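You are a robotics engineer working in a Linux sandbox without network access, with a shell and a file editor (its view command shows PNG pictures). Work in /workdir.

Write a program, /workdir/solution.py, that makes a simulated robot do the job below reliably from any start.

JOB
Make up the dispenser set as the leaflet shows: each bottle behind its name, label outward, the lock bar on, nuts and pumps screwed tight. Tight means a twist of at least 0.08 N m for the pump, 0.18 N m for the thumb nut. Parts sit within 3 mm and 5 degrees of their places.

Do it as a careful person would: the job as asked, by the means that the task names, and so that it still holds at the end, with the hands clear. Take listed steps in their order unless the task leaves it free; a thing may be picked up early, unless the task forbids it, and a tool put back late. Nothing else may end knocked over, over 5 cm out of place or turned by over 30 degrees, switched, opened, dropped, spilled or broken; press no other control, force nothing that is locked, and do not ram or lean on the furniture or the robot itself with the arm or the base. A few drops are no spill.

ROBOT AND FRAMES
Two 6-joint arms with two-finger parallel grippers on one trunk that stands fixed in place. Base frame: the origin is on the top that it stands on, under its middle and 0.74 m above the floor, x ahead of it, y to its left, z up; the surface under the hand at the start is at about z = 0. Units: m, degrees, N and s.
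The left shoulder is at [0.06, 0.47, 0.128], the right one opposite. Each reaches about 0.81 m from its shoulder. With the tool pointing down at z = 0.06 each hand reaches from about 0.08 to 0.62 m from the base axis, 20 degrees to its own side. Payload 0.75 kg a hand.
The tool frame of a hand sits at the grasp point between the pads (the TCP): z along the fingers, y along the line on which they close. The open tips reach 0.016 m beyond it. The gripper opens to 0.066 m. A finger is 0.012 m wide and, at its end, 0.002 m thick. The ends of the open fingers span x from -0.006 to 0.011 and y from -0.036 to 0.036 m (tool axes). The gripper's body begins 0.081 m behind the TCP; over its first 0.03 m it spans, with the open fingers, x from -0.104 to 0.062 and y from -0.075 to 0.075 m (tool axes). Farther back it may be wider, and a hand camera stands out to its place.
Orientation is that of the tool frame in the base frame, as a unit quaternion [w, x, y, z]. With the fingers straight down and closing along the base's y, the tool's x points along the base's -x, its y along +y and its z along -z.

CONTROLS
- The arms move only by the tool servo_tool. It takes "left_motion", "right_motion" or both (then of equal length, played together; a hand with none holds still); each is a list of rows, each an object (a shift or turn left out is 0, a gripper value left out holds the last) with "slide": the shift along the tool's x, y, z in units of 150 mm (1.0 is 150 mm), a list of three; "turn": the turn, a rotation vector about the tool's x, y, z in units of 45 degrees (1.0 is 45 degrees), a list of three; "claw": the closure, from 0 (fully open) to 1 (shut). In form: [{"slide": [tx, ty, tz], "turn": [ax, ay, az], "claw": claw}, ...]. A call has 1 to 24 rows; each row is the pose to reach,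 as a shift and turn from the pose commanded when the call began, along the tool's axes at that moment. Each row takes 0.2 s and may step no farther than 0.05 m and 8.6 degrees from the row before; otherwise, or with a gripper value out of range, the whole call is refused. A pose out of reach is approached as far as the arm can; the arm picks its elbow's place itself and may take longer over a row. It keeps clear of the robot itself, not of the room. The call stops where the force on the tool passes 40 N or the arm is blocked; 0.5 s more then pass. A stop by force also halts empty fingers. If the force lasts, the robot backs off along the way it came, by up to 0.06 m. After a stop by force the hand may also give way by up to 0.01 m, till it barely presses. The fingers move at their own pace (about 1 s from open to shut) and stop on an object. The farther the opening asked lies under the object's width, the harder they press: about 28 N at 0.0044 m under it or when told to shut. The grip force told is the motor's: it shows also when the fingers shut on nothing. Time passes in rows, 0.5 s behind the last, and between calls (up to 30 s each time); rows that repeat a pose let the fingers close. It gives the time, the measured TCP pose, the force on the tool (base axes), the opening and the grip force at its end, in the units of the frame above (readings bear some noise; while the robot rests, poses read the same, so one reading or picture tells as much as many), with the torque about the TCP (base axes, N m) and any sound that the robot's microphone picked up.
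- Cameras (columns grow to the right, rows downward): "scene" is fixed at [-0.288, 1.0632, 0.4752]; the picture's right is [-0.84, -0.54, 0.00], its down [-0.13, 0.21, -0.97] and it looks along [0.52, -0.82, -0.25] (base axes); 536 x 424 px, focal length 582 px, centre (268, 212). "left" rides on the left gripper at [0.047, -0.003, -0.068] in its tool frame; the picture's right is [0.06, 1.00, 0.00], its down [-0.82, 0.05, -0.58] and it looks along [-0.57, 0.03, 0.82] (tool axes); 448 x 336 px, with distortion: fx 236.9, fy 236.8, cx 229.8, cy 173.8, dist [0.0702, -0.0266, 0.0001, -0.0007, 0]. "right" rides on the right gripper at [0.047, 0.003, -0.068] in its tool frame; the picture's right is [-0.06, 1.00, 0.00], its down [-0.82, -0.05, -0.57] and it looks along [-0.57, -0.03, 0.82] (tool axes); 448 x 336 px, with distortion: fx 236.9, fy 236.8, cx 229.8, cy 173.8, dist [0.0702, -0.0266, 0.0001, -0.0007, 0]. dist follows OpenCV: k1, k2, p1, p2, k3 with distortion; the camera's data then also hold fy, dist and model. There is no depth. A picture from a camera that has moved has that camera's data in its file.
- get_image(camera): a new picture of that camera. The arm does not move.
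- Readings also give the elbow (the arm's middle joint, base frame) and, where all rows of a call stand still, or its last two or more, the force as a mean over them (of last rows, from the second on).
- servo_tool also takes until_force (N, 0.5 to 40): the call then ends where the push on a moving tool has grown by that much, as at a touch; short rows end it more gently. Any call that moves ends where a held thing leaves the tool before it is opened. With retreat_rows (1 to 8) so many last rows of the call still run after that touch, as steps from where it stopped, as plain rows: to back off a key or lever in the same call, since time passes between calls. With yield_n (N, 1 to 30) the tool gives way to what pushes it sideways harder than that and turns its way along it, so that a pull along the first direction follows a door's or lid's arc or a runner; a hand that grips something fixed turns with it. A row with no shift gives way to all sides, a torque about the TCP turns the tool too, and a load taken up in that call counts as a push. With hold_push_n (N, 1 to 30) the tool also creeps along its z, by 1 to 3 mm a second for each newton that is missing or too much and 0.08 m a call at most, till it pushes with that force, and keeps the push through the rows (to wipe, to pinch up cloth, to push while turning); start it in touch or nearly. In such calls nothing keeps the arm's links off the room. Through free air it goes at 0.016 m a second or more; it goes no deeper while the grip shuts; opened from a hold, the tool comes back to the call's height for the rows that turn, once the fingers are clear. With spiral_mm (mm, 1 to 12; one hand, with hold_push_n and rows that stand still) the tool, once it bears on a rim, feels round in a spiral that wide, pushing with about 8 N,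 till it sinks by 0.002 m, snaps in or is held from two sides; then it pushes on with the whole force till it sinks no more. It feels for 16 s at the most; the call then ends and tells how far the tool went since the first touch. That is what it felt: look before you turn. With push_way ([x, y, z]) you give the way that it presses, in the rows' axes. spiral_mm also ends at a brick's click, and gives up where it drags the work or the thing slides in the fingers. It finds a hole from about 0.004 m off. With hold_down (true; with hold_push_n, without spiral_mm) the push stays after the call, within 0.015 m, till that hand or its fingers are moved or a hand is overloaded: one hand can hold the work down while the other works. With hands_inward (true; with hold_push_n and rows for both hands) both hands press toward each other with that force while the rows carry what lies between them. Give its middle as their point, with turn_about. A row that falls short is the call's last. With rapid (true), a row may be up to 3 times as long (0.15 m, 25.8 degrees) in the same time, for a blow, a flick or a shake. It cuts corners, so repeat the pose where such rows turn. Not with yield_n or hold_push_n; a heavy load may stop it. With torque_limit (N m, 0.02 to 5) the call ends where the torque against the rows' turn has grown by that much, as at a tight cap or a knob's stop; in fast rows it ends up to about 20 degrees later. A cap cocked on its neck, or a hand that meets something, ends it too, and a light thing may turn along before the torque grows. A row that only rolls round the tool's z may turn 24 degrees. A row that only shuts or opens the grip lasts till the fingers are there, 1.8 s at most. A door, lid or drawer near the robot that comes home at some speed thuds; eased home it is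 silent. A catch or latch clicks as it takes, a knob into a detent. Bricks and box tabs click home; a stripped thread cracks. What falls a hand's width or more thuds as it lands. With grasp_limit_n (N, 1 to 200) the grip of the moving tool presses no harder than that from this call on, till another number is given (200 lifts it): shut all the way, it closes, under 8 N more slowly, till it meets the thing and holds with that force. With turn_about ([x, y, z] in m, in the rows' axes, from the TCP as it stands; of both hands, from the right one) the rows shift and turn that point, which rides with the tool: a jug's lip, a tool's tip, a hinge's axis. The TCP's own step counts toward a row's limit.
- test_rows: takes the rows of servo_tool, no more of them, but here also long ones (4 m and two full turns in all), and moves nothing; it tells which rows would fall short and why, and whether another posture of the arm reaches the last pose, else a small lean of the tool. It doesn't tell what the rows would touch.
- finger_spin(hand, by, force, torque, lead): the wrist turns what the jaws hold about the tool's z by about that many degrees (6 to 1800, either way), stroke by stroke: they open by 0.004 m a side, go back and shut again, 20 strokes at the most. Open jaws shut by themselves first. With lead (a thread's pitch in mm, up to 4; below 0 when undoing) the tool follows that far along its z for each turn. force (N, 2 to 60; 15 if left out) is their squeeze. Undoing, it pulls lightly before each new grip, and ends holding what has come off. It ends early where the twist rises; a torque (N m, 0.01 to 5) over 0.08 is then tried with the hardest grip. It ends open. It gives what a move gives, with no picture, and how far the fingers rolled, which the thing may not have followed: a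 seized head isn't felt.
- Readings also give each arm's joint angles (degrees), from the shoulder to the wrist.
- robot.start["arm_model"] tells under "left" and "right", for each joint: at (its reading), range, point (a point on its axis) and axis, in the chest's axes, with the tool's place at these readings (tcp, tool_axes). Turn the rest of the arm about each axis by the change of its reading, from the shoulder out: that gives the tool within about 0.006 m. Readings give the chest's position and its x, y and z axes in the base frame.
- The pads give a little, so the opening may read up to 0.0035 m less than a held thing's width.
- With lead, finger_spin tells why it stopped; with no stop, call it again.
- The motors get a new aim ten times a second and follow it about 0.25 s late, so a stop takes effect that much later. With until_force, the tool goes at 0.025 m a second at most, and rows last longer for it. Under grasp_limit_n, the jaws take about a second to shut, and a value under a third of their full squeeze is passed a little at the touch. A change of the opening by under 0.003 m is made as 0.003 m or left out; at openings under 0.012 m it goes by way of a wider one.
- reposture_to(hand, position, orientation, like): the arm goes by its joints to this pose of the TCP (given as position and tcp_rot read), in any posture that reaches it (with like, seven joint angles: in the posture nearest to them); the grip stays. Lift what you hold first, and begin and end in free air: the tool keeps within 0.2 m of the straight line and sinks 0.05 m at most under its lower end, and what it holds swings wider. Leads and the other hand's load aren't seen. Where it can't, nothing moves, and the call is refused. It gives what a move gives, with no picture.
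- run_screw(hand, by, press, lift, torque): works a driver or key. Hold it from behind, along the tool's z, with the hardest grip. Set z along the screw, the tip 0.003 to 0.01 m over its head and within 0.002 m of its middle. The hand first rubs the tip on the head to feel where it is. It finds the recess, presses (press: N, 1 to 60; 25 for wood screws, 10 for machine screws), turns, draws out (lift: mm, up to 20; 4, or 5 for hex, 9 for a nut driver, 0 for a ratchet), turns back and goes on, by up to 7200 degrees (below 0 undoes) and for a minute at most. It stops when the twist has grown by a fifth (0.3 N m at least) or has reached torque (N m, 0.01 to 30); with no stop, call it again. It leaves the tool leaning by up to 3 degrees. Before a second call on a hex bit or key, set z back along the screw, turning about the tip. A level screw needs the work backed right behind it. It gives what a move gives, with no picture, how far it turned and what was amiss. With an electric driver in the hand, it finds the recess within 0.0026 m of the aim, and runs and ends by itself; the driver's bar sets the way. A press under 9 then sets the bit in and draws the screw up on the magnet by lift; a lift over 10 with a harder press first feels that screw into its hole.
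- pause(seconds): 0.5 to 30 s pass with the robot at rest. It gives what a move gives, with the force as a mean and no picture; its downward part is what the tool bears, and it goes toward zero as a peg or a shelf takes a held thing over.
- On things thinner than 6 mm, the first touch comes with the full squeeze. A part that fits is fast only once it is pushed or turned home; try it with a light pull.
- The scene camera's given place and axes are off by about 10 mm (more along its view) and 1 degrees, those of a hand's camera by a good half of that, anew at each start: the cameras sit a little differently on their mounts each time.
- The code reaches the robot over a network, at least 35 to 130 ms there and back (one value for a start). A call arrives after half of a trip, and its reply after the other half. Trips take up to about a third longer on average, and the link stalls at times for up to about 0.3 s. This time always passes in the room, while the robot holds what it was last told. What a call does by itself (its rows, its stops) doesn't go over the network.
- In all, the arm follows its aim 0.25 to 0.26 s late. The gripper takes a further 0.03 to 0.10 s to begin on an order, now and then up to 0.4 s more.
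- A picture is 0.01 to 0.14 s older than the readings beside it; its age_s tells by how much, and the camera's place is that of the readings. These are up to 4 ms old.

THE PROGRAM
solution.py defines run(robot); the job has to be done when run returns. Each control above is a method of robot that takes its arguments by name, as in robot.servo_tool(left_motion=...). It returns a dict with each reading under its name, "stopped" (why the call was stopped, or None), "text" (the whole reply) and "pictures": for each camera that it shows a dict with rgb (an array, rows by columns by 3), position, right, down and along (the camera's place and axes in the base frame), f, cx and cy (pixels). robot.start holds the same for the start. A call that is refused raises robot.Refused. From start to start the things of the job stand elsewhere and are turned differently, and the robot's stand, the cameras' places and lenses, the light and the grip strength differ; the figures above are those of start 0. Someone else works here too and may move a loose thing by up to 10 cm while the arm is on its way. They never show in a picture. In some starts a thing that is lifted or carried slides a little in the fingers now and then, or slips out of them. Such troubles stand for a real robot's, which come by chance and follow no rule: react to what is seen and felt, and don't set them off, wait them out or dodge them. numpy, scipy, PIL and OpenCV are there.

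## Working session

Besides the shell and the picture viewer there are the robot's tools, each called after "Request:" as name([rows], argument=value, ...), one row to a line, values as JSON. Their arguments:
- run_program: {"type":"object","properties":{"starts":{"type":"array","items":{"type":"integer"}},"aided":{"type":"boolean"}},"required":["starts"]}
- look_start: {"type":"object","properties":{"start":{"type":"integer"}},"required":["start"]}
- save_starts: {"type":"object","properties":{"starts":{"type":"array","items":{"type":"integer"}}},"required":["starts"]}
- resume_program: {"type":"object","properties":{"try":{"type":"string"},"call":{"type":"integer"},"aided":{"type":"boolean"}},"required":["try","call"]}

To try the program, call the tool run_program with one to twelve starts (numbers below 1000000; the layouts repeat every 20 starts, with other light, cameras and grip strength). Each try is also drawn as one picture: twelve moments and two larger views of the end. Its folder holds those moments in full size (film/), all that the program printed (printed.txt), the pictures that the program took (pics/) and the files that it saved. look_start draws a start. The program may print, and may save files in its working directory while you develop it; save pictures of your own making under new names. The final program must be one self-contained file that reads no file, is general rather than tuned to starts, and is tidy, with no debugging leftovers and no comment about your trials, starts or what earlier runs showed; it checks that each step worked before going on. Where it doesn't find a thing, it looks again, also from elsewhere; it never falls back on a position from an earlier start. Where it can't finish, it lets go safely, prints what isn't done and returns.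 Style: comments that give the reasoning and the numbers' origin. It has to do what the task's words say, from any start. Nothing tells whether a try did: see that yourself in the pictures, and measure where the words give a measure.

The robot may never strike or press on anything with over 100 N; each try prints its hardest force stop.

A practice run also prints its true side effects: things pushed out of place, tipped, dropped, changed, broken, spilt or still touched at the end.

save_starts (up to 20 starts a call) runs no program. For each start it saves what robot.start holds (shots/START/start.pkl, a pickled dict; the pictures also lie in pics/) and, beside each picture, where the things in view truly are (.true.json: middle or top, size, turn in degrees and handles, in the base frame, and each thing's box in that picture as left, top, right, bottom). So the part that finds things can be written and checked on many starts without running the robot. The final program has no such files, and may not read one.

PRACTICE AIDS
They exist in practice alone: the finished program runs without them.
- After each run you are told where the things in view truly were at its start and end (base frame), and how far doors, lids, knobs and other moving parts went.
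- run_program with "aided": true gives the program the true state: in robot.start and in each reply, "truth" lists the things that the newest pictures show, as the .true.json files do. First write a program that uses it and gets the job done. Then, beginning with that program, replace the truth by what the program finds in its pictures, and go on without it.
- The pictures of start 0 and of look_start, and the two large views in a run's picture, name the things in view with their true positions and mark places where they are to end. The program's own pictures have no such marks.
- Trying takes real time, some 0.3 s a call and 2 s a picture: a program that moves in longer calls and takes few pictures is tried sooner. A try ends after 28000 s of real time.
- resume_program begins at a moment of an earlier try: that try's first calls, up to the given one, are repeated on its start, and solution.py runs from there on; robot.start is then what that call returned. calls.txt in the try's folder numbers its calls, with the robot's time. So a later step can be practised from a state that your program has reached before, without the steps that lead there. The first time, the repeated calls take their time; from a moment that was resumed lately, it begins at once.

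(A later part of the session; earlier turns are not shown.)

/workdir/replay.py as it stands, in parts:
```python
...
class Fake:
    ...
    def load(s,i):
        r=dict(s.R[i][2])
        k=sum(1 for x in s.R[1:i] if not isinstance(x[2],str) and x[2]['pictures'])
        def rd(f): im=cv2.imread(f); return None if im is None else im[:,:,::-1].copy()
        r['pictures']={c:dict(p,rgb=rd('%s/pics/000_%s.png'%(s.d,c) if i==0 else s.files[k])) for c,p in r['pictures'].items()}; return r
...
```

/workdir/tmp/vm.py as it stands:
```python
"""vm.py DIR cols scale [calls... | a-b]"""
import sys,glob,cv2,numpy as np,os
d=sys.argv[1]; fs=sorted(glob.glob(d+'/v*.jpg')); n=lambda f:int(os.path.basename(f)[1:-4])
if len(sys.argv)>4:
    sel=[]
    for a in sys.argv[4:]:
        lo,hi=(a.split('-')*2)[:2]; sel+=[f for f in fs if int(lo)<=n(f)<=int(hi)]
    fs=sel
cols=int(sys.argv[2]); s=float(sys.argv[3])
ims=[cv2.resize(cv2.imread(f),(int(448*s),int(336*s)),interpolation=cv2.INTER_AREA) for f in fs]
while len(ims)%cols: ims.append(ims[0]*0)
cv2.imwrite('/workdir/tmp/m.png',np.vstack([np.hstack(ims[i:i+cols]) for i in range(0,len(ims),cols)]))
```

```bash
cd /workdir && cat > tmp/rd.py <<'EOF'
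import pickle,sys
import numpy as np
d=sys.argv[1]; R=pickle.load(open(f'/workdir/runs/{d}/log.pkl','rb'))['replies']
base=int(open(f'/workdir/runs/{d}/dev.txt').readline().split()[0]); 
base=int(sys.argv[5]) if len(sys.argv)>5 else 0
s=sys.argv[2]
for i in range(int(sys.argv[3]),int(sys.argv[4])+1):
    n,k,r=R[i-base]
    if isinstance(r,str) or s+'_position' not in r: 
        tr=r.get('truth') if not isinstance(r,str) else None
        print(i,n, [(t['name'][:8],np.round(np.array(t['middle'])*1000,1).tolist(),t.get('turn')) for t in tr if t['name'][:5] in sys.argv[6:]] if tr else ''); continue
    print(i,n[:6],np.round(np.array(r[s+'_position'])*1000,1).tolist(),r[s+'_joint angles'],r[s+'_opening'],r[s+'_wrist_force'],r[s+'_wrist_torque'],(r['stopped'] or '')[:50])
EOF
python3 tmp/rd.py 044_start3 left 232 290 203; awk '$1>=232 && $1<=240' runs/044_start3/dev.txt | cut -c1-220
```

```text
232 test_rows []
233 servo_ [331.8, 23.1, 140.8] [58.9, 39.8, 0.0, 46.5, -0.6, 97.8, 159.7] 0.0406 [-1.7, 2.2, -0.5] [0.05, 0.09, -0.02] 
234 servo_ [330.3, 24.6, 130.2] [58.9, 36.8, 0.0, 53.7, -0.4, 91.3, 160.3] 0.0403 [7.3, -10.0, 3.4] [0.04, 0.05, 0.01] 
235 servo_ [330.2, 25.0, 130.3] [58.9, 36.6, 0.0, 54.0, -0.5, 91.1, 160.3] 0.0406 [5.1, -8.2, 3.1] [-0.12, 0.04, 0.02] 
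236 servo_ [329.2, 26.2, 131.2] [58.9, 36.6, 0.0, 53.9, -0.5, 91.7, 160.2] 0.0406 [-1.0, 0.4, -3.6] [-0.04, -0.09, 0.06] 
237 servo_ [329.3, 25.0, 135.7] [58.9, 36.0, 0.0, 53.9, -0.3, 91.3, 159.7] 0.0406 [4.4, -6.0, -0.3] [0.06, 0.0, 0.05] 
238 servo_ [329.2, 25.2, 138.9] [58.9, 35.7, 0.0, 53.9, -0.3, 91.3, 160.1] 0.0406 [2.5, -5.0, -1.3] [0.03, -0.03, -0.06] 
239 servo_ [330.7, 26.7, 139.5] [58.7, 35.7, 0.0, 53.8, -0.4, 91.6, 160.5] 0.0246 [0.1, 2.0, -0.2] [-0.06, -0.06, -0.07] 
240 servo_ [328.7, 28.3, 140.2] [58.9, 35.7, 0.0, 53.8, -0.6, 92.3, -159.4] 0.0246 [0.1, 0.2, 1.6] [0.25, 0.11, 0.1] 
241 servo_ [330.2, 25.4, 140.2] [58.9, 35.7, 0.0, 53.8, -0.4, 91.4, -159.5] 0.0397 [0.9, -1.6, -0.6] [0.07, 0.04, 0.04] 
242 servo_ [328.2, 24.6, 141.3] [59.1, 35.6, 0.0, 53.7, -0.3, 91.5, 159.3] 0.0397 [3.1, -5.9, 0.8] [0.04, 0.07, -0.03] 
243 servo_ [331.6, 25.1, 141.1] [58.8, 35.6, 0.0, 53.8, -0.5, 91.1, 159.4] 0.0246 [4.6, -8.4, 0.0] [0.08, 0.01, -0.01] 
244 servo_ [333.7, 26.5, 141.2] [58.5, 35.5, 0.0, 53.9, -0.6, 91.0, -159.3] 0.0246 [3.0, -1.2, -0.4] [0.0, 0.09, 0.06] 
245 servo_ [330.1, 25.1, 141.2] [58.9, 35.5, 0.0, 53.9, -0.3, 91.2, -159.6] 0.0394 [1.8, -2.3, -0.9] [-0.06, 0.0, 0.02] 
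246 servo_ [329.1, 24.9, 141.8] [59.0, 35.4, 0.0, 53.9, -0.3, 91.3, 159.8] 0.0394 [2.1, -3.3, -0.6] [0.06, 0.02, -0.06] 
247 servo_ [331.5, 26.2, 141.8] [58.8, 35.4, 0.0, 53.9, -0.5, 91.3, 159.8] 0.0246 [0.8, 0.6, 0.3] [-0.05, -0.05, -0.03] 
248 servo_ [333.2, 26.0, 141.7] [58.6, 35.3, 0.0, 54.2, -0.6, 90.7, -159.4] 0.0246 [1.7, -1.1, 0.9] [-0.04, 0.04, 0.09] 
249 servo_ [329.7, 25.3, 142.3] [58.9, 35.3, 0.0, 54.1, -0.4, 91.1, -159.6] 0.0406 [3.1, -1.7, 0.2] [0.04, 0.05, 0.04] 
250 servo_ [328.9, 24.4, 142.9] [59.0, 35.2, 0.0, 54.0, -0.4, 91.1, 159.6] 0.0406 [2.5, -3.6, 0.8] [0.01, 0.05, -0.03] 
251 servo_ [332.2, 25.3, 142.8] [58.8, 35.2, 0.0, 54.1, -0.7, 90.8, 159.8] 0.0246 [4.1, -5.2, 0.2] [0.03, 0.03, -0.06] 
252 servo_ [333.5, 26.0, 142.6] [58.6, 35.1, 0.0, 54.3, -0.5, 90.5, -159.6] 0.0246 [1.1, -0.5, -0.5] [-0.02, -0.08, 0.1] 
253 servo_ [329.8, 25.2, 142.5] [58.9, 35.1, 0.0, 54.3, -0.3, 90.9, -159.7] 0.0394 [-0.5, 1.3, -1.2] [-0.02, -0.07, 0.04] 
254 servo_ [328.5, 25.3, 142.9] [59.0, 35.1, 0.0, 54.2, -0.3, 91.2, 159.6] 0.0394 [-2.9, 5.8, -2.7] [-0.08, 0.02, -0.09] 
255 servo_ [331.9, 26.4, 142.9] [58.7, 35.1, 0.0, 54.2, -0.6, 90.9, 159.6] 0.0253 [1.3, 0.9, -0.3] [-0.08, -0.04, -0.03] 
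256 servo_ [332.1, 26.9, 142.4] [58.7, 35.1, 0.0, 54.4, -0.6, 90.9, -159.6] 0.025 [-1.5, 5.0, -0.7] [0.04, 0.0, 0.1] 
257 servo_ [329.8, 25.3, 142.5] [58.9, 35.1, 0.0, 54.4, -0.3, 90.7, -159.6] 0.04 [0.2, -0.7, 0.0] [0.07, 0.02, 0.02] 
258 servo_ [328.5, 25.1, 142.5] [59.1, 35.0, 0.0, 54.4, -0.5, 90.9, 159.5] 0.04 [-2.5, 4.6, -1.4] [-0.06, 0.0, -0.03] 
259 servo_ [332.1, 25.7, 142.6] [58.8, 35.0, 0.0, 54.4, -0.7, 90.5, 159.5] 0.0246 [3.2, -1.6, -0.7] [0.02, 0.02, -0.05] 
260 servo_ [332.8, 26.5, 141.8] [58.6, 35.0, 0.0, 54.6, -0.6, 90.4, -159.5] 0.0243 [0.8, 3.5, 0.0] [-0.11, -0.03, 0.08] 
261 servo_ [328.9, 25.5, 141.9] [59.0, 35.0, 0.0, 54.6, -0.4, 90.7, -159.7] 0.0403 [-2.8, 4.3, -2.0] [-0.01, -0.08, 0.06] 
262 servo_ [328.5, 24.6, 141.9] [59.0, 35.0, 0.0, 54.6, -0.2, 90.6, 159.3] 0.0403 [0.7, 2.0, -0.6] [0.04, -0.01, -0.02] 
263 servo_ [331.9, 27.2, 142.2] [58.7, 35.0, 0.0, 54.6, -0.6, 90.8, 159.6] 0.025 [-2.8, 4.9, -0.4] [-0.12, -0.05, -0.06] 
264 servo_ [331.9, 27.3, 141.7] [58.7, 35.0, 0.0, 54.7, -0.6, 90.7, -139.4] 0.025 [2.4, -1.9, 1.8] [0.21, -0.01, 0.23] 
265 servo_ [329.8, 25.1, 141.8] [58.9, 35.0, 0.0, 54.7, -0.3, 90.4, -139.7] 0.04 [1.3, -1.2, 0.6] [0.07, 0.0, 0.05] 
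266 servo_ [328.9, 24.6, 142.0] [59.0, 35.0, 0.0, 54.7, -0.3, 90.5, 159.6] 0.04 [-1.2, 3.4, -1.4] [-0.01, -0.04, -0.06] 
267 servo_ [332.0, 26.1, 141.9] [58.8, 35.0, 0.0, 54.6, -0.7, 90.4, 159.6] 0.025 [-1.1, 4.5, -0.3] [-0.06, -0.09, -0.12] 
268 servo_ [329.8, 22.7, 141.9] [59.0, 35.0, 0.0, 54.7, -0.3, 89.8, 129.4] 0.024 [2.3, -4.3, 0.5] [0.11, 0.12, -0.21] stopped in row 4 (left hand): the torque grew by t
269 repost [329.8, 22.6, 141.9] [59.1, 35.0, 0.0, 54.7, -0.3, 89.8, 129.7] 0.024 [5.6, -7.2, 1.1] [0.12, 0.11, -0.11] 
270 servo_ [329.5, 22.0, 141.9] [59.1, 34.9, 0.0, 54.7, -0.3, 89.7, 126.9] 0.0234 [5.0, -8.2, 1.9] [0.1, 0.1, 0.03] 
271 servo_ [329.0, 21.6, 141.7] [59.2, 34.9, 0.0, 54.8, -0.3, 89.7, 123.9] 0.023 [5.9, -8.3, 1.8] [0.13, 0.07, 0.04] 
272 servo_ [328.5, 21.2, 141.6] [59.2, 34.9, 0.0, 54.8, -0.1, 89.6, 121.1] 0.0224 [4.1, -9.0, 3.5] [0.16, 0.21, 0.07] 
273 servo_ [327.6, 20.6, 142.0] [59.2, 34.9, 0.0, 54.8, -0.1, 89.6, 118.2] 0.0224 [1.0, -3.3, -2.6] [-0.03, 0.03, 0.16] 
274 servo_ [324.4, 19.3, 142.0] [59.6, 34.9, 0.0, 54.7, 0.1, 89.8, 114.8] 0.0179 [-1.4, -1.2, -5.2] [-0.19, -0.14, -0.07] 
275 servo_ [323.7, 19.1, 141.7] [59.6, 34.9, 0.0, 54.8, 0.1, 89.8, 111.6] 0.017 [2.8, -8.4, 2.3] [-0.07, 0.07, 0.0] 
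276 servo_ [323.1, 18.9, 141.9] [59.7, 34.9, 0.0, 54.8, 0.1, 89.8, 109.3] 0.0166 [1.2, -6.9, 1.2] [-0.12, 0.01, 0.24] 
277 servo_ [322.1, 19.5, 141.9] [59.8, 34.9, 0.0, 54.9, 0.1, 90.0, 105.6] 0.015 [1.3, -6.2, 1.2] [-0.1, -0.01, 0.01] 
278 servo_ [319.2, 17.9, 142.1] [60.1, 34.9, 0.0, 54.8, 0.2, 90.1, 102.7] 0.0026 [-3.5, 1.4, -0.5] [-0.05, 0.09, 0.04] 
279 servo_ [318.7, 17.9, 142.1] [60.2, 34.8, 0.0, 54.9, 0.2, 90.1, 102.5] 0.0 [-0.4, -0.3, -0.2] [-0.06, -0.02, -0.05] stopped in row 1 (left hand): the held thing left 
280 repost [318.6, 18.1, 142.3] [60.2, 34.8, 0.0, 54.9, 0.1, 90.2, 102.5] 0.0 [2.9, -3.2, 0.8] [0.06, 0.05, -0.05] 
281 servo_ [318.6, 18.0, 142.3] [60.2, 34.8, 0.0, 54.9, 0.1, 90.1, 99.9] 0.0 [6.1, -9.0, 1.8] [0.03, 0.05, 0.05] 
282 servo_ [318.2, 17.6, 141.3] [60.2, 34.8, 0.0, 55.1, 0.1, 89.9, 97.3] 0.0 [4.7, -9.8, 1.8] [0.04, 0.07, 0.02] 
283 servo_ [318.6, 17.8, 141.3] [60.2, 34.8, 0.0, 55.1, 0.0, 89.9, 97.3] 0.04 [0.1, 0.4, 0.8] [-0.03, 0.02, -0.04] 
284 servo_ [317.0, 14.8, 142.6] [60.4, 34.7, 0.0, 55.0, 0.3, 89.4, 158.5] 0.0406 [3.6, -4.8, -1.8] [-0.05, 0.02, -0.24] 
285 servo_ [317.8, 14.0, 142.5] [60.5, 35.3, 0.0, 53.9, 0.1, 90.2, 159.3] 0.04 [-4.1, 2.8, -0.3] [-0.17, -0.11, -0.24] 
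286 servo_ [317.9, 12.6, 142.1] [60.6, 35.3, 0.0, 54.1, 0.0, 89.7, 159.5] 0.04 [1.3, -5.3, 5.1] [-0.22, -0.13, -0.18] 
287 servo_ [317.9, 12.8, 142.1] [60.6, 35.3, 0.0, 54.1, -0.1, 89.8, 159.3] 0.0403 [6.3, -15.8, 12.7] [0.03, -0.21, -0.15] 
288 servo_ [317.8, 14.5, 142.7] [60.6, 35.2, 0.0, 54.1, -0.2, 90.1, 159.3] 0.04 [3.4, -16.1, 15.1] [-0.14, -0.3, -0.28] 
289 servo_ [321.9, 22.4, 157.2] [59.8, 36.3, 0.0, 49.4, -0.5, 96.1, 159.3] 0.04 [-1.7, 2.6, -1.2] [0.05, 0.08, -0.03] 
290 servo_ [182.0, 122.7, 274.5] [70.4, -4.8, 0.0, 87.4, 0.4, 86.9, 0.8] 0.04 [2.2, -6.5, 3.6] [-0.01, -0.03, 0.09] 
232 CALL test_rows {} t None every row is in reach
232 range {'low': -160.0, 'high': 160.0}
234 l go [329.5 15.0 143.2] hd 99 lean 0 off [1.4 -0.4 -8.6] [0.6 0.3 0.3] F [7.3 -10.0 3.4] lag [0.2 -1.9 0.2 0.1 0.0 0.3] mv [-0.0 -3.2 7.6 0.2 -6.8 0.7] 
235 l go [329.5 15.0 143.2] hd 99 lean 0 off [1.3 -0.0 -8.5] [0.6 0.3 0.3] F [5.1 -8.2 3.1] lag [0.2 -1.6 -0.3 0.1 0.5 -0.4] mv [0.0 -0.2 0.4 -0.0 -0.2 0.0] 
236 l go [329.5 15.0 143.2] hd 99 lean 0 off [0.3 1.2 -7.7] [1.0 0.5 0.3] F [-1.0 0.4 -3.6] lag [0.2 -2.1 -0.8 0.2 0.0 -0.6] mv [0.0 0.1 -0.3 -0.1 0.7 0.0] 
237 l go [329.5 15.0 143.2] hd 99 lean 0 off [0.3 0.0 -3.1] [0.2 0.1 -0.4] F [4.4 -6.0 -0.3] lag [0.2 -2.0 -0.6 0.2 0.1 -0.1] mv [-0.0 -0.6 0.1 0.2 -0.5 -0.6] 
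238 l go [329.5 15.0 143.2] hd 99 lean 0 off [0.2 0.3 0.2] [-0.1 0.0 0.0] F [2.5 -5.0 -1.3] lag [0.2 -1.9 -1.0 -0.0 0.3 0.5] mv [-0.0 -0.3 -0.1 0.0 0.1 0.4] 
239 gripped {'opening': 0.0246, 'squeeze': 21.5}
240 CALL servo_tool {'torque_limit': 0.126} t 360.3 
240 stroke {'by': 319.9032, 'torque': 0.1, 'opening': 0.0246, 'at': '[329.8 19.9 144.6] yaw -40.3 tilt 0.5'}
```

```bash
cd /workdir && awk '$1>=505 && $1<=530' runs/044_start3/dev.txt | cut -c1-230 | grep -v "hold {"; python3 tmp/vm.py runs/044_start3 4 0.6 510-526
```

```text
505 r go [299.9 -336.3 113.9] hd 180 lean 1 off [-0.1 0.2 -0.5] [-0.0 -0.0 0.2] F [-0.8 -0.1 -2.4] lag [-0.1 -1.3 -0.9 0.1 0.1 0.0] mv [0.1 -0.1 -0.1 -0.1 -0.2 -0.2] 
506 gripped {'opening': 0.031, 'squeeze': 21.5}
507 r go [299.9 -335.9 203.6] hd -180 lean 1 off [-1.0 -0.3 -2.0] [0.0 0.5 0.4] F [0.3 0.2 -3.3] lag [0.1 -1.3 -1.1 -0.1 0.2 0.3] mv [-0.1 -4.3 -13.3 0.3 18.0 -0.8] 
508    r OK  pump r0.62 m0.63 n215 c0.00 s0 in hand [0.6 -0.1 -20.5 -0.3 0.1 88.8]
509 r go [272.3 4.0 254.3] hd 105 lean 5 off [0.6 0.6 -9.8] [-1.2 1.0 0.2] F [-4.2 -10.4 -4.9] lag [0.3 -1.2 -0.5 -0.3 -0.4 0.6] mv [36.4 53.9 -82.9 0.9 24.8 112.4] 
510    r OK  pump r0.67 m0.68 n214 c0.00 s0 in hand [0.4 -0.0 -20.5 -0.2 0.1 88.6]
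510    r OK  stand r0.67 m0.70 n145 c0.00 s7 [209.4 -2.4 0.1] yaw -166.4 tilt 0.7
510    r BAD lock bar r0.30 m0.72 n282 c0.00 s58 [209.3 -1.0 108.7] yaw -166.8 tilt 0.9
510 measure {'off': [[4.2, 3.7, 104.6]], 'turn': [-2.5, 2.5, -0.5]}
511    r OK  pump r0.68 m0.69 n213 c0.00 s0 in hand [0.4 -0.0 -20.5 -0.1 0.3 88.6]
511    r OK  stand r0.74 m0.76 n141 c0.00 s4 [211.5 -2.0 -0.3] yaw -166.7 tilt 0.7
511    r BAD lock bar r0.17 m0.71 n283 c0.00 s87 [210.6 -0.1 108.3] yaw -167.1 tilt 1.1
511 measure {'off': [[4.5, 1.8, 104.7]], 'turn': [-1.8, 2.6, -0.5]}
512 r go [276.0 11.6 194.6] hd 105 lean 0 off [-2.4 0.0 -5.0] [-0.3 0.6 0.4] F [1.8 2.9 2.2] lag [-0.1 -0.8 -0.9 -0.4 0.4 0.1] mv [-0.6 -0.1 11.2 1.4 -7.6 -1.2] 
513 r go [276.0 11.7 169.6] hd 105 lean 0 off [-2.0 0.6 -14.9] [-1.5 1.1 -0.0] F [4.9 11.7 1.6] lag [-0.2 -2.3 -0.1 -0.4 -0.2 0.3] mv [0.0 0.1 6.6 -0.1 -5.4 0.3] 
514    r OK  pump r0.66 m0.67 n200 c0.00 s0 in hand [0.3 -0.1 -20.3 -0.1 0.4 88.6]
514    r OK  stand r0.62 m0.64 n333 c0.00 s5 [210.1 -1.5 0.5] yaw -166.5 tilt 0.3
514    r BAD lock bar r0.25 m0.32 n192 c0.00 s24 [209.1 -1.5 108.8] yaw -167.0 tilt 0.7
514 measure {'off': [[2.3, 2.4, 13.6]], 'turn': [1.0, -1.1, -0.1]}
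515 r go [276.1 12.2 153.5] hd 105 lean 0 off [-0.9 -1.1 -1.1] [-0.2 0.3 -0.0] F [3.2 4.9 8.9] lag [0.1 -0.7 -0.2 -0.3 -0.1 -0.3] mv [0.0 -0.8 1.8 -0.0 -2.1 -0.2] 
516    r OK  pump r0.65 m0.66 n195 c0.00 s0 in hand [0.7 -0.0 -20.2 -2.7 -2.1 88.3]
516    r OK  stand r0.66 m0.67 n332 c0.00 s1 [211.7 -2.1 -0.1] yaw -166.7 tilt 0.4
516    r BAD lock bar r0.29 m0.37 n197 c0.00 s26 [210.7 -2.4 108.0] yaw -167.0 tilt 0.5
516 measure {'off': [[2.6, 1.1, 12.2]], 'turn': [-3.1, 0.0, -0.2]}
517 CALL servo_tool {'hold_push_n': 2, 'spiral_mm': 3} t 857.7 the right tool went since the first touch: [-0.0009, -0.0039, -0.0001]
518    r OK  pump r0.69 m0.70 n190 c0.00 s0 in hand [1.2 -0.0 -19.9 -5.3 -4.8 87.9]
518    r OK  stand r0.66 m0.67 n341 c0.00 s3 [211.6 -2.3 0.3] yaw -166.6 tilt 0.6
518    r BAD lock bar r0.24 m0.27 n188 c0.00 s14 [212.2 -2.7 109.6] yaw -166.7 tilt 0.5
518 measure {'off': [[5.1, 3.4, 12.3]], 'turn': [-6.2, 0.0, 0.3]}
519    r OK  pump r0.70 m0.71 n192 c0.00 s0 in hand [1.3 -0.0 -19.9 -5.3 -4.9 88.0]
519    r OK  stand r0.65 m0.66 n341 c0.00 s1 [211.9 -2.1 0.0] yaw -166.8 tilt 0.5
519    r BAD lock bar r0.23 m0.27 n190 c0.00 s19 [211.9 -2.2 109.1] yaw -166.9 tilt 0.5
519 measure {'off': [[5.7, 3.0, 12.2]], 'turn': [-6.1, 0.3, 0.4]}
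520 CALL reposture_to {'hand': 'right', 'position': [0.27212439477714445, 0.007613375012785972, 0.15833927108777884], 'orientation': [-0.006041102371533229, 0.7981219143947879, -0.6023060070542756, -0.013870425778265432], 'like': 
521 r go [272.0 8.4 177.2] hd 106 lean 0 off [-0.9 -1.2 -6.9] [-0.6 0.3 0.0] F [-4.6 -9.0 -3.5] lag [-0.1 -0.1 -1.9 0.0 0.8 0.4] mv [0.0 0.8 -4.8 0.0 4.7 0.1] 
522    r OK  pump r0.68 m0.69 n191 c0.00 s0 in hand [1.3 -0.0 -19.8 -5.5 -4.9 87.9]
522    r OK  stand r0.64 m0.65 n328 c0.00 s1 [212.2 -2.5 0.0] yaw -166.8 tilt 0.3
522    r BAD lock bar r0.25 m0.29 n191 c0.00 s18 [212.8 -2.2 109.3] yaw -167.2 tilt 0.8
522 measure {'off': [[8.1, 3.2, 30.2]], 'turn': [-5.8, 0.2, 0.4]}
522 TROUBLE {'text': 'the pump does not go onto its thread'}
523 CALL reposture_to {'hand': 'right', 'position': [0.27083797501547807, 0.006930432797871033, 0.17609520753760516], 'orientation': [-0.0003789711914893935, 0.7980319759855519, -0.6024839812260974, -0.012564794124179648], 'like':
525 r go [298.8 -336.2 137.6] hd -178 lean 7 off [3.7 1.5 6.1] [0.8 -1.7 0.1] F [3.8 3.0 16.4] lag [-0.1 1.0 0.6 0.2 0.6 0.3] mv [-32.3 -52.4 76.7 -7.3 -30.5 -106.7] 
526 r go [298.8 -336.2 124.6] hd -178 lean 7 off [5.5 3.0 12.8] [1.1 -2.3 0.0] F [0.2 2.0 31.0] lag [-0.2 1.5 1.5 0.5 -0.1 0.2] mv [0.1 0.4 0.9 -0.1 -2.0 0.4] 
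526 TROUBLE {'text': 'something is in the way of the right hand'}
527 CALL reposture_to {'hand': 'right', 'position': [0.30606600365598263, -0.3307292344055487, 0.138790595535817], 'orientation': [0.008817172264699125, 0.9969331341578985, 0.018511532194744888, 0.07552421245645147], 'like': [33.3
529 r go [305.0 -332.6 170.8] hd -178 lean 9 off [-2.2 -0.4 -5.4] [-0.3 1.0 -0.0] F [-0.6 0.9 -3.3] lag [0.0 -1.0 -1.0 -0.2 0.1 -0.3] mv [-0.0 -1.2 -4.4 0.6 6.6 -0.8] 
530 l go [172.8 119.5 286.8] hd -72 lean 15 off [1.1 -0.1 -6.8] [1.3 0.2 0.2] F [-1.3 5.0 -3.2] lag [0.1 -0.5 -0.9 0.1 -0.2 -0.5] mv [43.0 2.3 -10.4 -0.7 -7.1 -28.9] 
```

View /workdir/tmp/m.png

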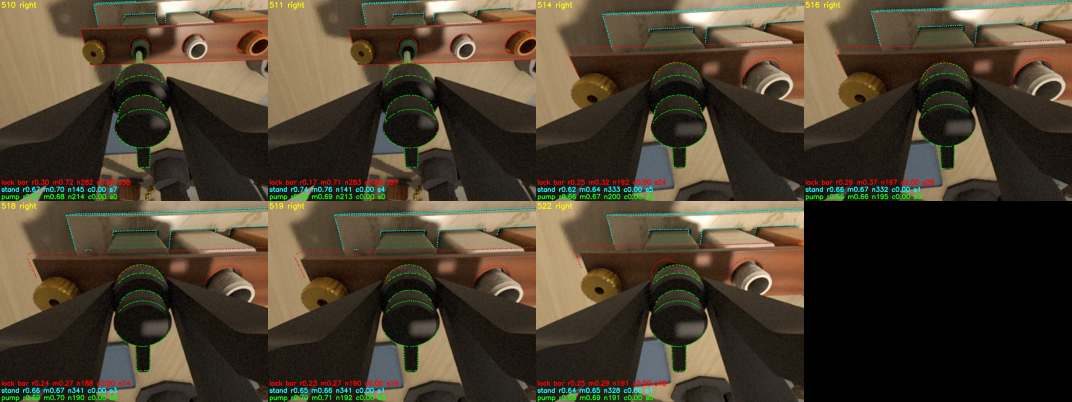

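```bash
cd /workdir && python3 tmp/vm.py runs/044_start3 2 1.3 510 514; python3 - <<'EOF'
import pickle,numpy as np
R=pickle.load(open('/workdir/runs/044_start3/log.pkl','rb'))['replies']
for i,(n,k,r) in enumerate(R):
    if isinstance(r,dict) and r.get('truth') and i+203 in (210,222,225,292,330,372,392,495,510,514,522):
        print(i+203,[(t['name'][:9],np.round(np.array(t['middle'])*1000,1).tolist(),t.get('turn_deg',t.get('turn'))) for t in r['truth'] if t['name'][:4] in('disp','lock') and 'leaf' not in t['name']])
print(R[0][2]['truth'][0])
EOF
awk '$1>=368 && $1<=512' runs/044_start3/dev.txt | grep -E " (stand|lock bar) r" | cut -c1-120
```

```text
385    l OK  stand r0.57 m0.59 n248 c0.00 s4 [212.0 0.0 -0.6] yaw -166.4 tilt 0.3
385    l OK  lock bar r0.61 m0.63 n182 c0.00 s4 [211.2 -1.9 106.8] yaw -166.1 tilt 0.4
387    l OK  stand r0.59 m0.60 n245 c0.00 s1 [212.9 -1.3 0.1] yaw -166.9 tilt 0.3
387    l OK  lock bar r0.63 m0.65 n157 c0.00 s2 [212.5 -2.9 108.1] yaw -166.6 tilt 0.2
393    l OK  stand r0.59 m0.59 n250 c0.00 s1 [212.5 -1.9 0.1] yaw -166.8 tilt 0.2
393    l OK  lock bar r0.68 m0.70 n156 c0.00 s5 [212.5 -3.6 108.1] yaw -166.8 tilt 0.1
395    l OK  stand r0.58 m0.60 n262 c0.00 s6 [211.2 -1.9 -2.0] yaw -166.6 tilt 0.1
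395    l BAD lock bar r0.37 m0.40 n127 c0.00 s12 [211.8 -2.3 107.4] yaw -166.1 tilt 0.5
396    l OK  stand r0.61 m0.62 n260 c0.00 s2 [212.5 -2.2 -1.4] yaw -166.7 tilt 0.1
396    l OK  lock bar r0.62 m0.66 n129 c0.00 s10 [212.7 -2.5 107.5] yaw -166.9 tilt 0.5
399    l OK  stand r0.61 m0.62 n257 c0.00 s4 [212.3 -3.0 -1.9] yaw -166.6 tilt 0.1
399    l BAD lock bar r0.46 m0.56 n188 c0.00 s22 [212.1 -3.2 110.0] yaw -166.5 tilt 0.7
401    l OK  stand r0.63 m0.64 n260 c0.00 s2 [212.3 -1.9 -1.4] yaw -166.7 tilt 0.2
401    l BAD lock bar r0.46 m0.49 n182 c0.00 s11 [212.3 -2.9 108.3] yaw -166.2 tilt 0.3
404    l OK  stand r0.62 m0.64 n256 c0.00 s2 [212.2 -2.0 -1.6] yaw -166.7 tilt 0.0
404    l OK  lock bar r0.56 m0.60 n164 c0.00 s12 [212.1 -2.9 108.9] yaw -166.9 tilt 0.3
406    l OK  stand r0.62 m0.63 n262 c0.00 s2 [212.4 -1.6 -0.8] yaw -166.5 tilt 0.1
406    l OK  lock bar r0.59 m0.61 n134 c0.00 s7 [212.0 -2.5 109.1] yaw -166.6 tilt 0.2
407    l OK  stand r0.63 m0.64 n261 c0.00 s2 [212.4 -2.1 -1.2] yaw -166.5 tilt 0.0
407    l OK  lock bar r0.60 m0.63 n133 c0.00 s7 [212.1 -2.9 108.6] yaw -166.7 tilt 0.3
410    l OK  stand r0.60 m0.63 n253 c0.00 s10 [211.9 -1.2 -1.9] yaw -167.1 tilt 0.2
410    l OK  lock bar r0.54 m0.69 n190 c0.00 s25 [211.7 -3.3 109.6] yaw -167.4 tilt 0.2
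412    l OK  stand r0.61 m0.62 n264 c0.00 s1 [212.5 -1.5 -1.1] yaw -166.6 tilt 0.1
412    l OK  lock bar r0.71 m0.74 n190 c0.00 s7 [212.3 -3.0 108.9] yaw -166.8 tilt 0.2
418    l OK  stand r0.61 m0.62 n258 c0.00 s4 [211.9 -1.4 -1.7] yaw -166.6 tilt 0.1
418    l OK  lock bar r0.66 m0.71 n164 c0.00 s11 [211.7 -2.7 109.1] yaw -166.7 tilt 0.2
420    l OK  stand r0.59 m0.60 n263 c0.00 s4 [212.3 -1.8 -1.5] yaw -166.6 tilt 0.2
420    l OK  lock bar r0.64 m0.70 n130 c0.00 s13 [212.4 -3.0 109.4] yaw -166.7 tilt 0.3
421    l OK  stand r0.59 m0.60 n263 c0.00 s2 [212.0 -1.6 -0.8] yaw -166.6 tilt 0.2
421    l OK  lock bar r0.68 m0.71 n130 c0.00 s5 [212.0 -2.9 109.2] yaw -166.8 tilt 0.3
510    r OK  stand r0.67 m0.70 n145 c0.00 s7 [209.4 -2.4 0.1] yaw -166.4 tilt 0.7
510    r BAD lock bar r0.30 m0.72 n282 c0.00 s58 [209.3 -1.0 108.7] yaw -166.8 tilt 0.9
511    r OK  stand r0.74 m0.76 n141 c0.00 s4 [211.5 -2.0 -0.3] yaw -166.7 tilt 0.7
511    r BAD lock bar r0.17 m0.71 n283 c0.00 s87 [210.6 -0.1 108.3] yaw -167.1 tilt 1.1Traceback (most recent call last):
  File "<stdin>", line 5, in <module>
KeyError: 'middle'
```

View /workdir/tmp/m.png

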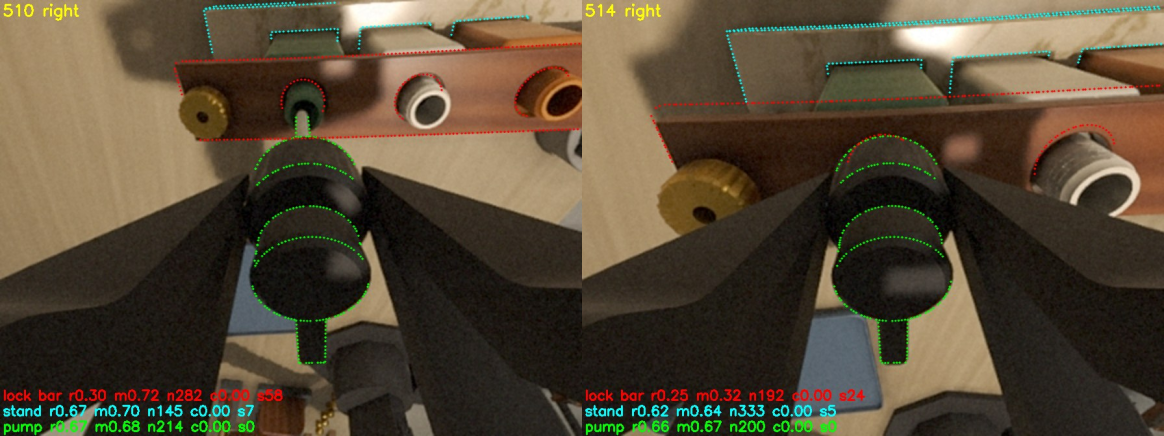

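```bash
cd /workdir && awk '$1>=380 && $1<=432' runs/044_start3/dev.txt | grep -E "measure|in hand|spiral|gripped|stroke" | cut -c1-150; python3 - <<'EOF'
import pickle,numpy as np
R=pickle.load(open('/workdir/runs/044_start3/log.pkl','rb'))['replies']
print(R[0][2]['truth'][0])
for i,(n,k,r) in enumerate(R):
    if isinstance(r,dict) and r.get('truth') and i+203 in (225,228,393,396,404,407,418,421):
        print(i+203,[(t['name'][:9],[v for a,v in t.items() if 'midd' in a or 'turn' in a]) for t in r['truth'] if t['name'][:4] in('thum','lock')])
EOF
```

```text
380 gripped {'opening': 0.025, 'squeeze': 20.7}
382    l OK  thumb nut r0.76 m0.80 n71 c0.00 s1 in hand [0.7 -0.0 -27.0 -0.7 0.6 0.0]
385    l OK  thumb nut r0.84 m0.89 n71 c0.00 s0 in hand [0.6 -0.1 -26.9 -1.0 0.6 0.0]
385 measure {'off': [[-4.1, -2.8, 36.3]], 'turn': [-0.8, -0.5, 0.1]}
387    l OK  thumb nut r0.84 m0.89 n71 c0.00 s0 in hand [0.6 -0.2 -26.9 -1.2 0.7 0.0]
387 measure {'off': [[-1.7, -1.0, 21.5]], 'turn': [-0.6, -0.3, -0.1]}
393    l OK  thumb nut r0.83 m0.87 n71 c0.00 s0 in hand [0.5 -0.2 -26.9 -1.3 1.0 0.0]
393 measure {'off': [[-1.3, 2.1, 14.4]], 'turn': [0.5, 0.1, 0.6]}
394 CALL servo_tool {'hold_push_n': 2, 'spiral_mm': 3} t 602.8 the left tool went since the first touch: [-0.0025, 0.0044, -0.0067] | stopped in row 4
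395    l OK  thumb nut r0.77 m0.82 n70 c0.00 s5 in hand [1.0 -0.2 -26.5 -1.6 1.2 0.0]
395 measure {'off': [[-0.4, -1.9, 9.5]], 'turn': [0.9, -0.3, 0.5]}
396    l OK  thumb nut r0.82 m0.86 n69 c0.00 s0 in hand [1.0 -0.3 -26.5 -1.9 1.4 0.0]
396 measure {'off': [[0.4, -0.9, 9.6]], 'turn': [0.6, -0.4, 0.8]}
399    l OK  thumb nut r0.83 m0.88 n69 c0.00 s0 in hand [1.0 -0.3 -26.5 -2.1 1.4 0.0]
399 measure {'off': [[0.2, -0.2, 36.1]], 'turn': [0.5, -0.4, 0.4]}
401    l OK  thumb nut r0.81 m0.85 n70 c0.00 s0 in hand [0.9 -0.4 -26.4 -2.3 1.5 -0.0]
401 measure {'off': [[-1.4, 0.4, 27.6]], 'turn': [0.2, 0.1, 0.1]}
404    l OK  thumb nut r0.79 m0.83 n70 c0.00 s0 in hand [0.9 -0.4 -26.4 -2.4 1.7 -0.0]
404 measure {'off': [[-0.9, 1.7, 17.2]], 'turn': [0.4, 0.0, 0.2]}
405 CALL servo_tool {'hold_push_n': 2, 'spiral_mm': 3} t 623.3 the left tool went since the first touch: [-0.0022, 0.0026, -0.0062] | stopped in row 4
406    l OK  thumb nut r0.78 m0.83 n71 c0.00 s0 in hand [0.7 -0.5 -26.5 -2.7 1.9 -0.0]
406 measure {'off': [[0.6, -1.1, 10.3]], 'turn': [1.0, -0.5, 0.2]}
407    l OK  thumb nut r0.80 m0.84 n71 c0.00 s0 in hand [0.7 -0.5 -26.4 -2.8 2.1 -0.0]
407 measure {'off': [[0.8, -1.1, 9.9]], 'turn': [0.8, -0.6, 0.2]}
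410    l OK  thumb nut r0.82 m0.86 n72 c0.00 s0 in hand [0.6 -0.5 -26.4 -2.9 2.0 -0.0]
410 measure {'off': [[0.6, -1.1, 32.7]], 'turn': [0.7, -0.9, 0.7]}
412    l OK  thumb nut r0.83 m0.88 n72 c0.00 s0 in hand [0.6 -0.6 -26.3 -3.1 2.0 -0.0]
412 measure {'off': [[-2.2, 0.0, 27.2]], 'turn': [0.4, -0.1, 0.1]}
418    l OK  thumb nut r0.81 m0.85 n71 c0.00 s0 in hand [0.6 -0.6 -26.2 -3.1 2.1 -0.1]
418 measure {'off': [[-1.0, 1.7, 15.0]], 'turn': [0.5, -0.1, 0.2]}
419 CALL servo_tool {'hold_push_n': 2, 'spiral_mm': 3} t 645.6 the left tool went since the first touch: [-0.0026, 0.003, -0.0056] | stopped in row 4 
420    l OK  thumb nut r0.70 m0.74 n70 c0.00 s1 in hand [0.7 -0.5 -25.9 -2.5 -0.4 -0.2]
420 measure {'off': [[0.9, -1.8, 9.3]], 'turn': [2.8, 0.5, 0.0]}
421    l OK  thumb nut r0.70 m0.74 n70 c0.00 s0 in hand [0.7 -0.4 -25.9 -2.0 -0.3 -0.3]
421 measure {'off': [[0.7, -1.7, 8.9]], 'turn': [2.6, 1.0, -0.0]}
431 gripped {'opening': 0.0237, 'squeeze': 21.1}
432 stroke {'by': 316.9582, 'torque': 0.08, 'opening': 0.0198, 'at': '[93.3 -32.8 142.1] yaw -65.9 tilt 0.8'}
{'name': 'dispenser stand', 'centre': [0.208, -0.005, 0.064], 'size': [0.274, 0.08, 0.128], 'yaw': -169.0, 'tilt': 0, 'foot_top_z': [0.0, 0.128]}
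225 [('lock bar', []), ('thumb nut', []), ('thumb nut', [])]
228 [('lock bar', []), ('thumb nut', []), ('thumb nut', [])]
393 [('lock bar', []), ('thumb nut', []), ('thumb nut', [])]
396 [('lock bar', []), ('thumb nut', []), ('thumb nut', [])]
404 [('lock bar', []), ('thumb nut', []), ('thumb nut', [])]
407 [('lock bar', []), ('thumb nut', []), ('thumb nut', [])]
418 [('lock bar', []), ('thumb nut', []), ('thumb nut', [])]
421 [('lock bar', []), ('thumb nut', []), ('thumb nut', [])]
```

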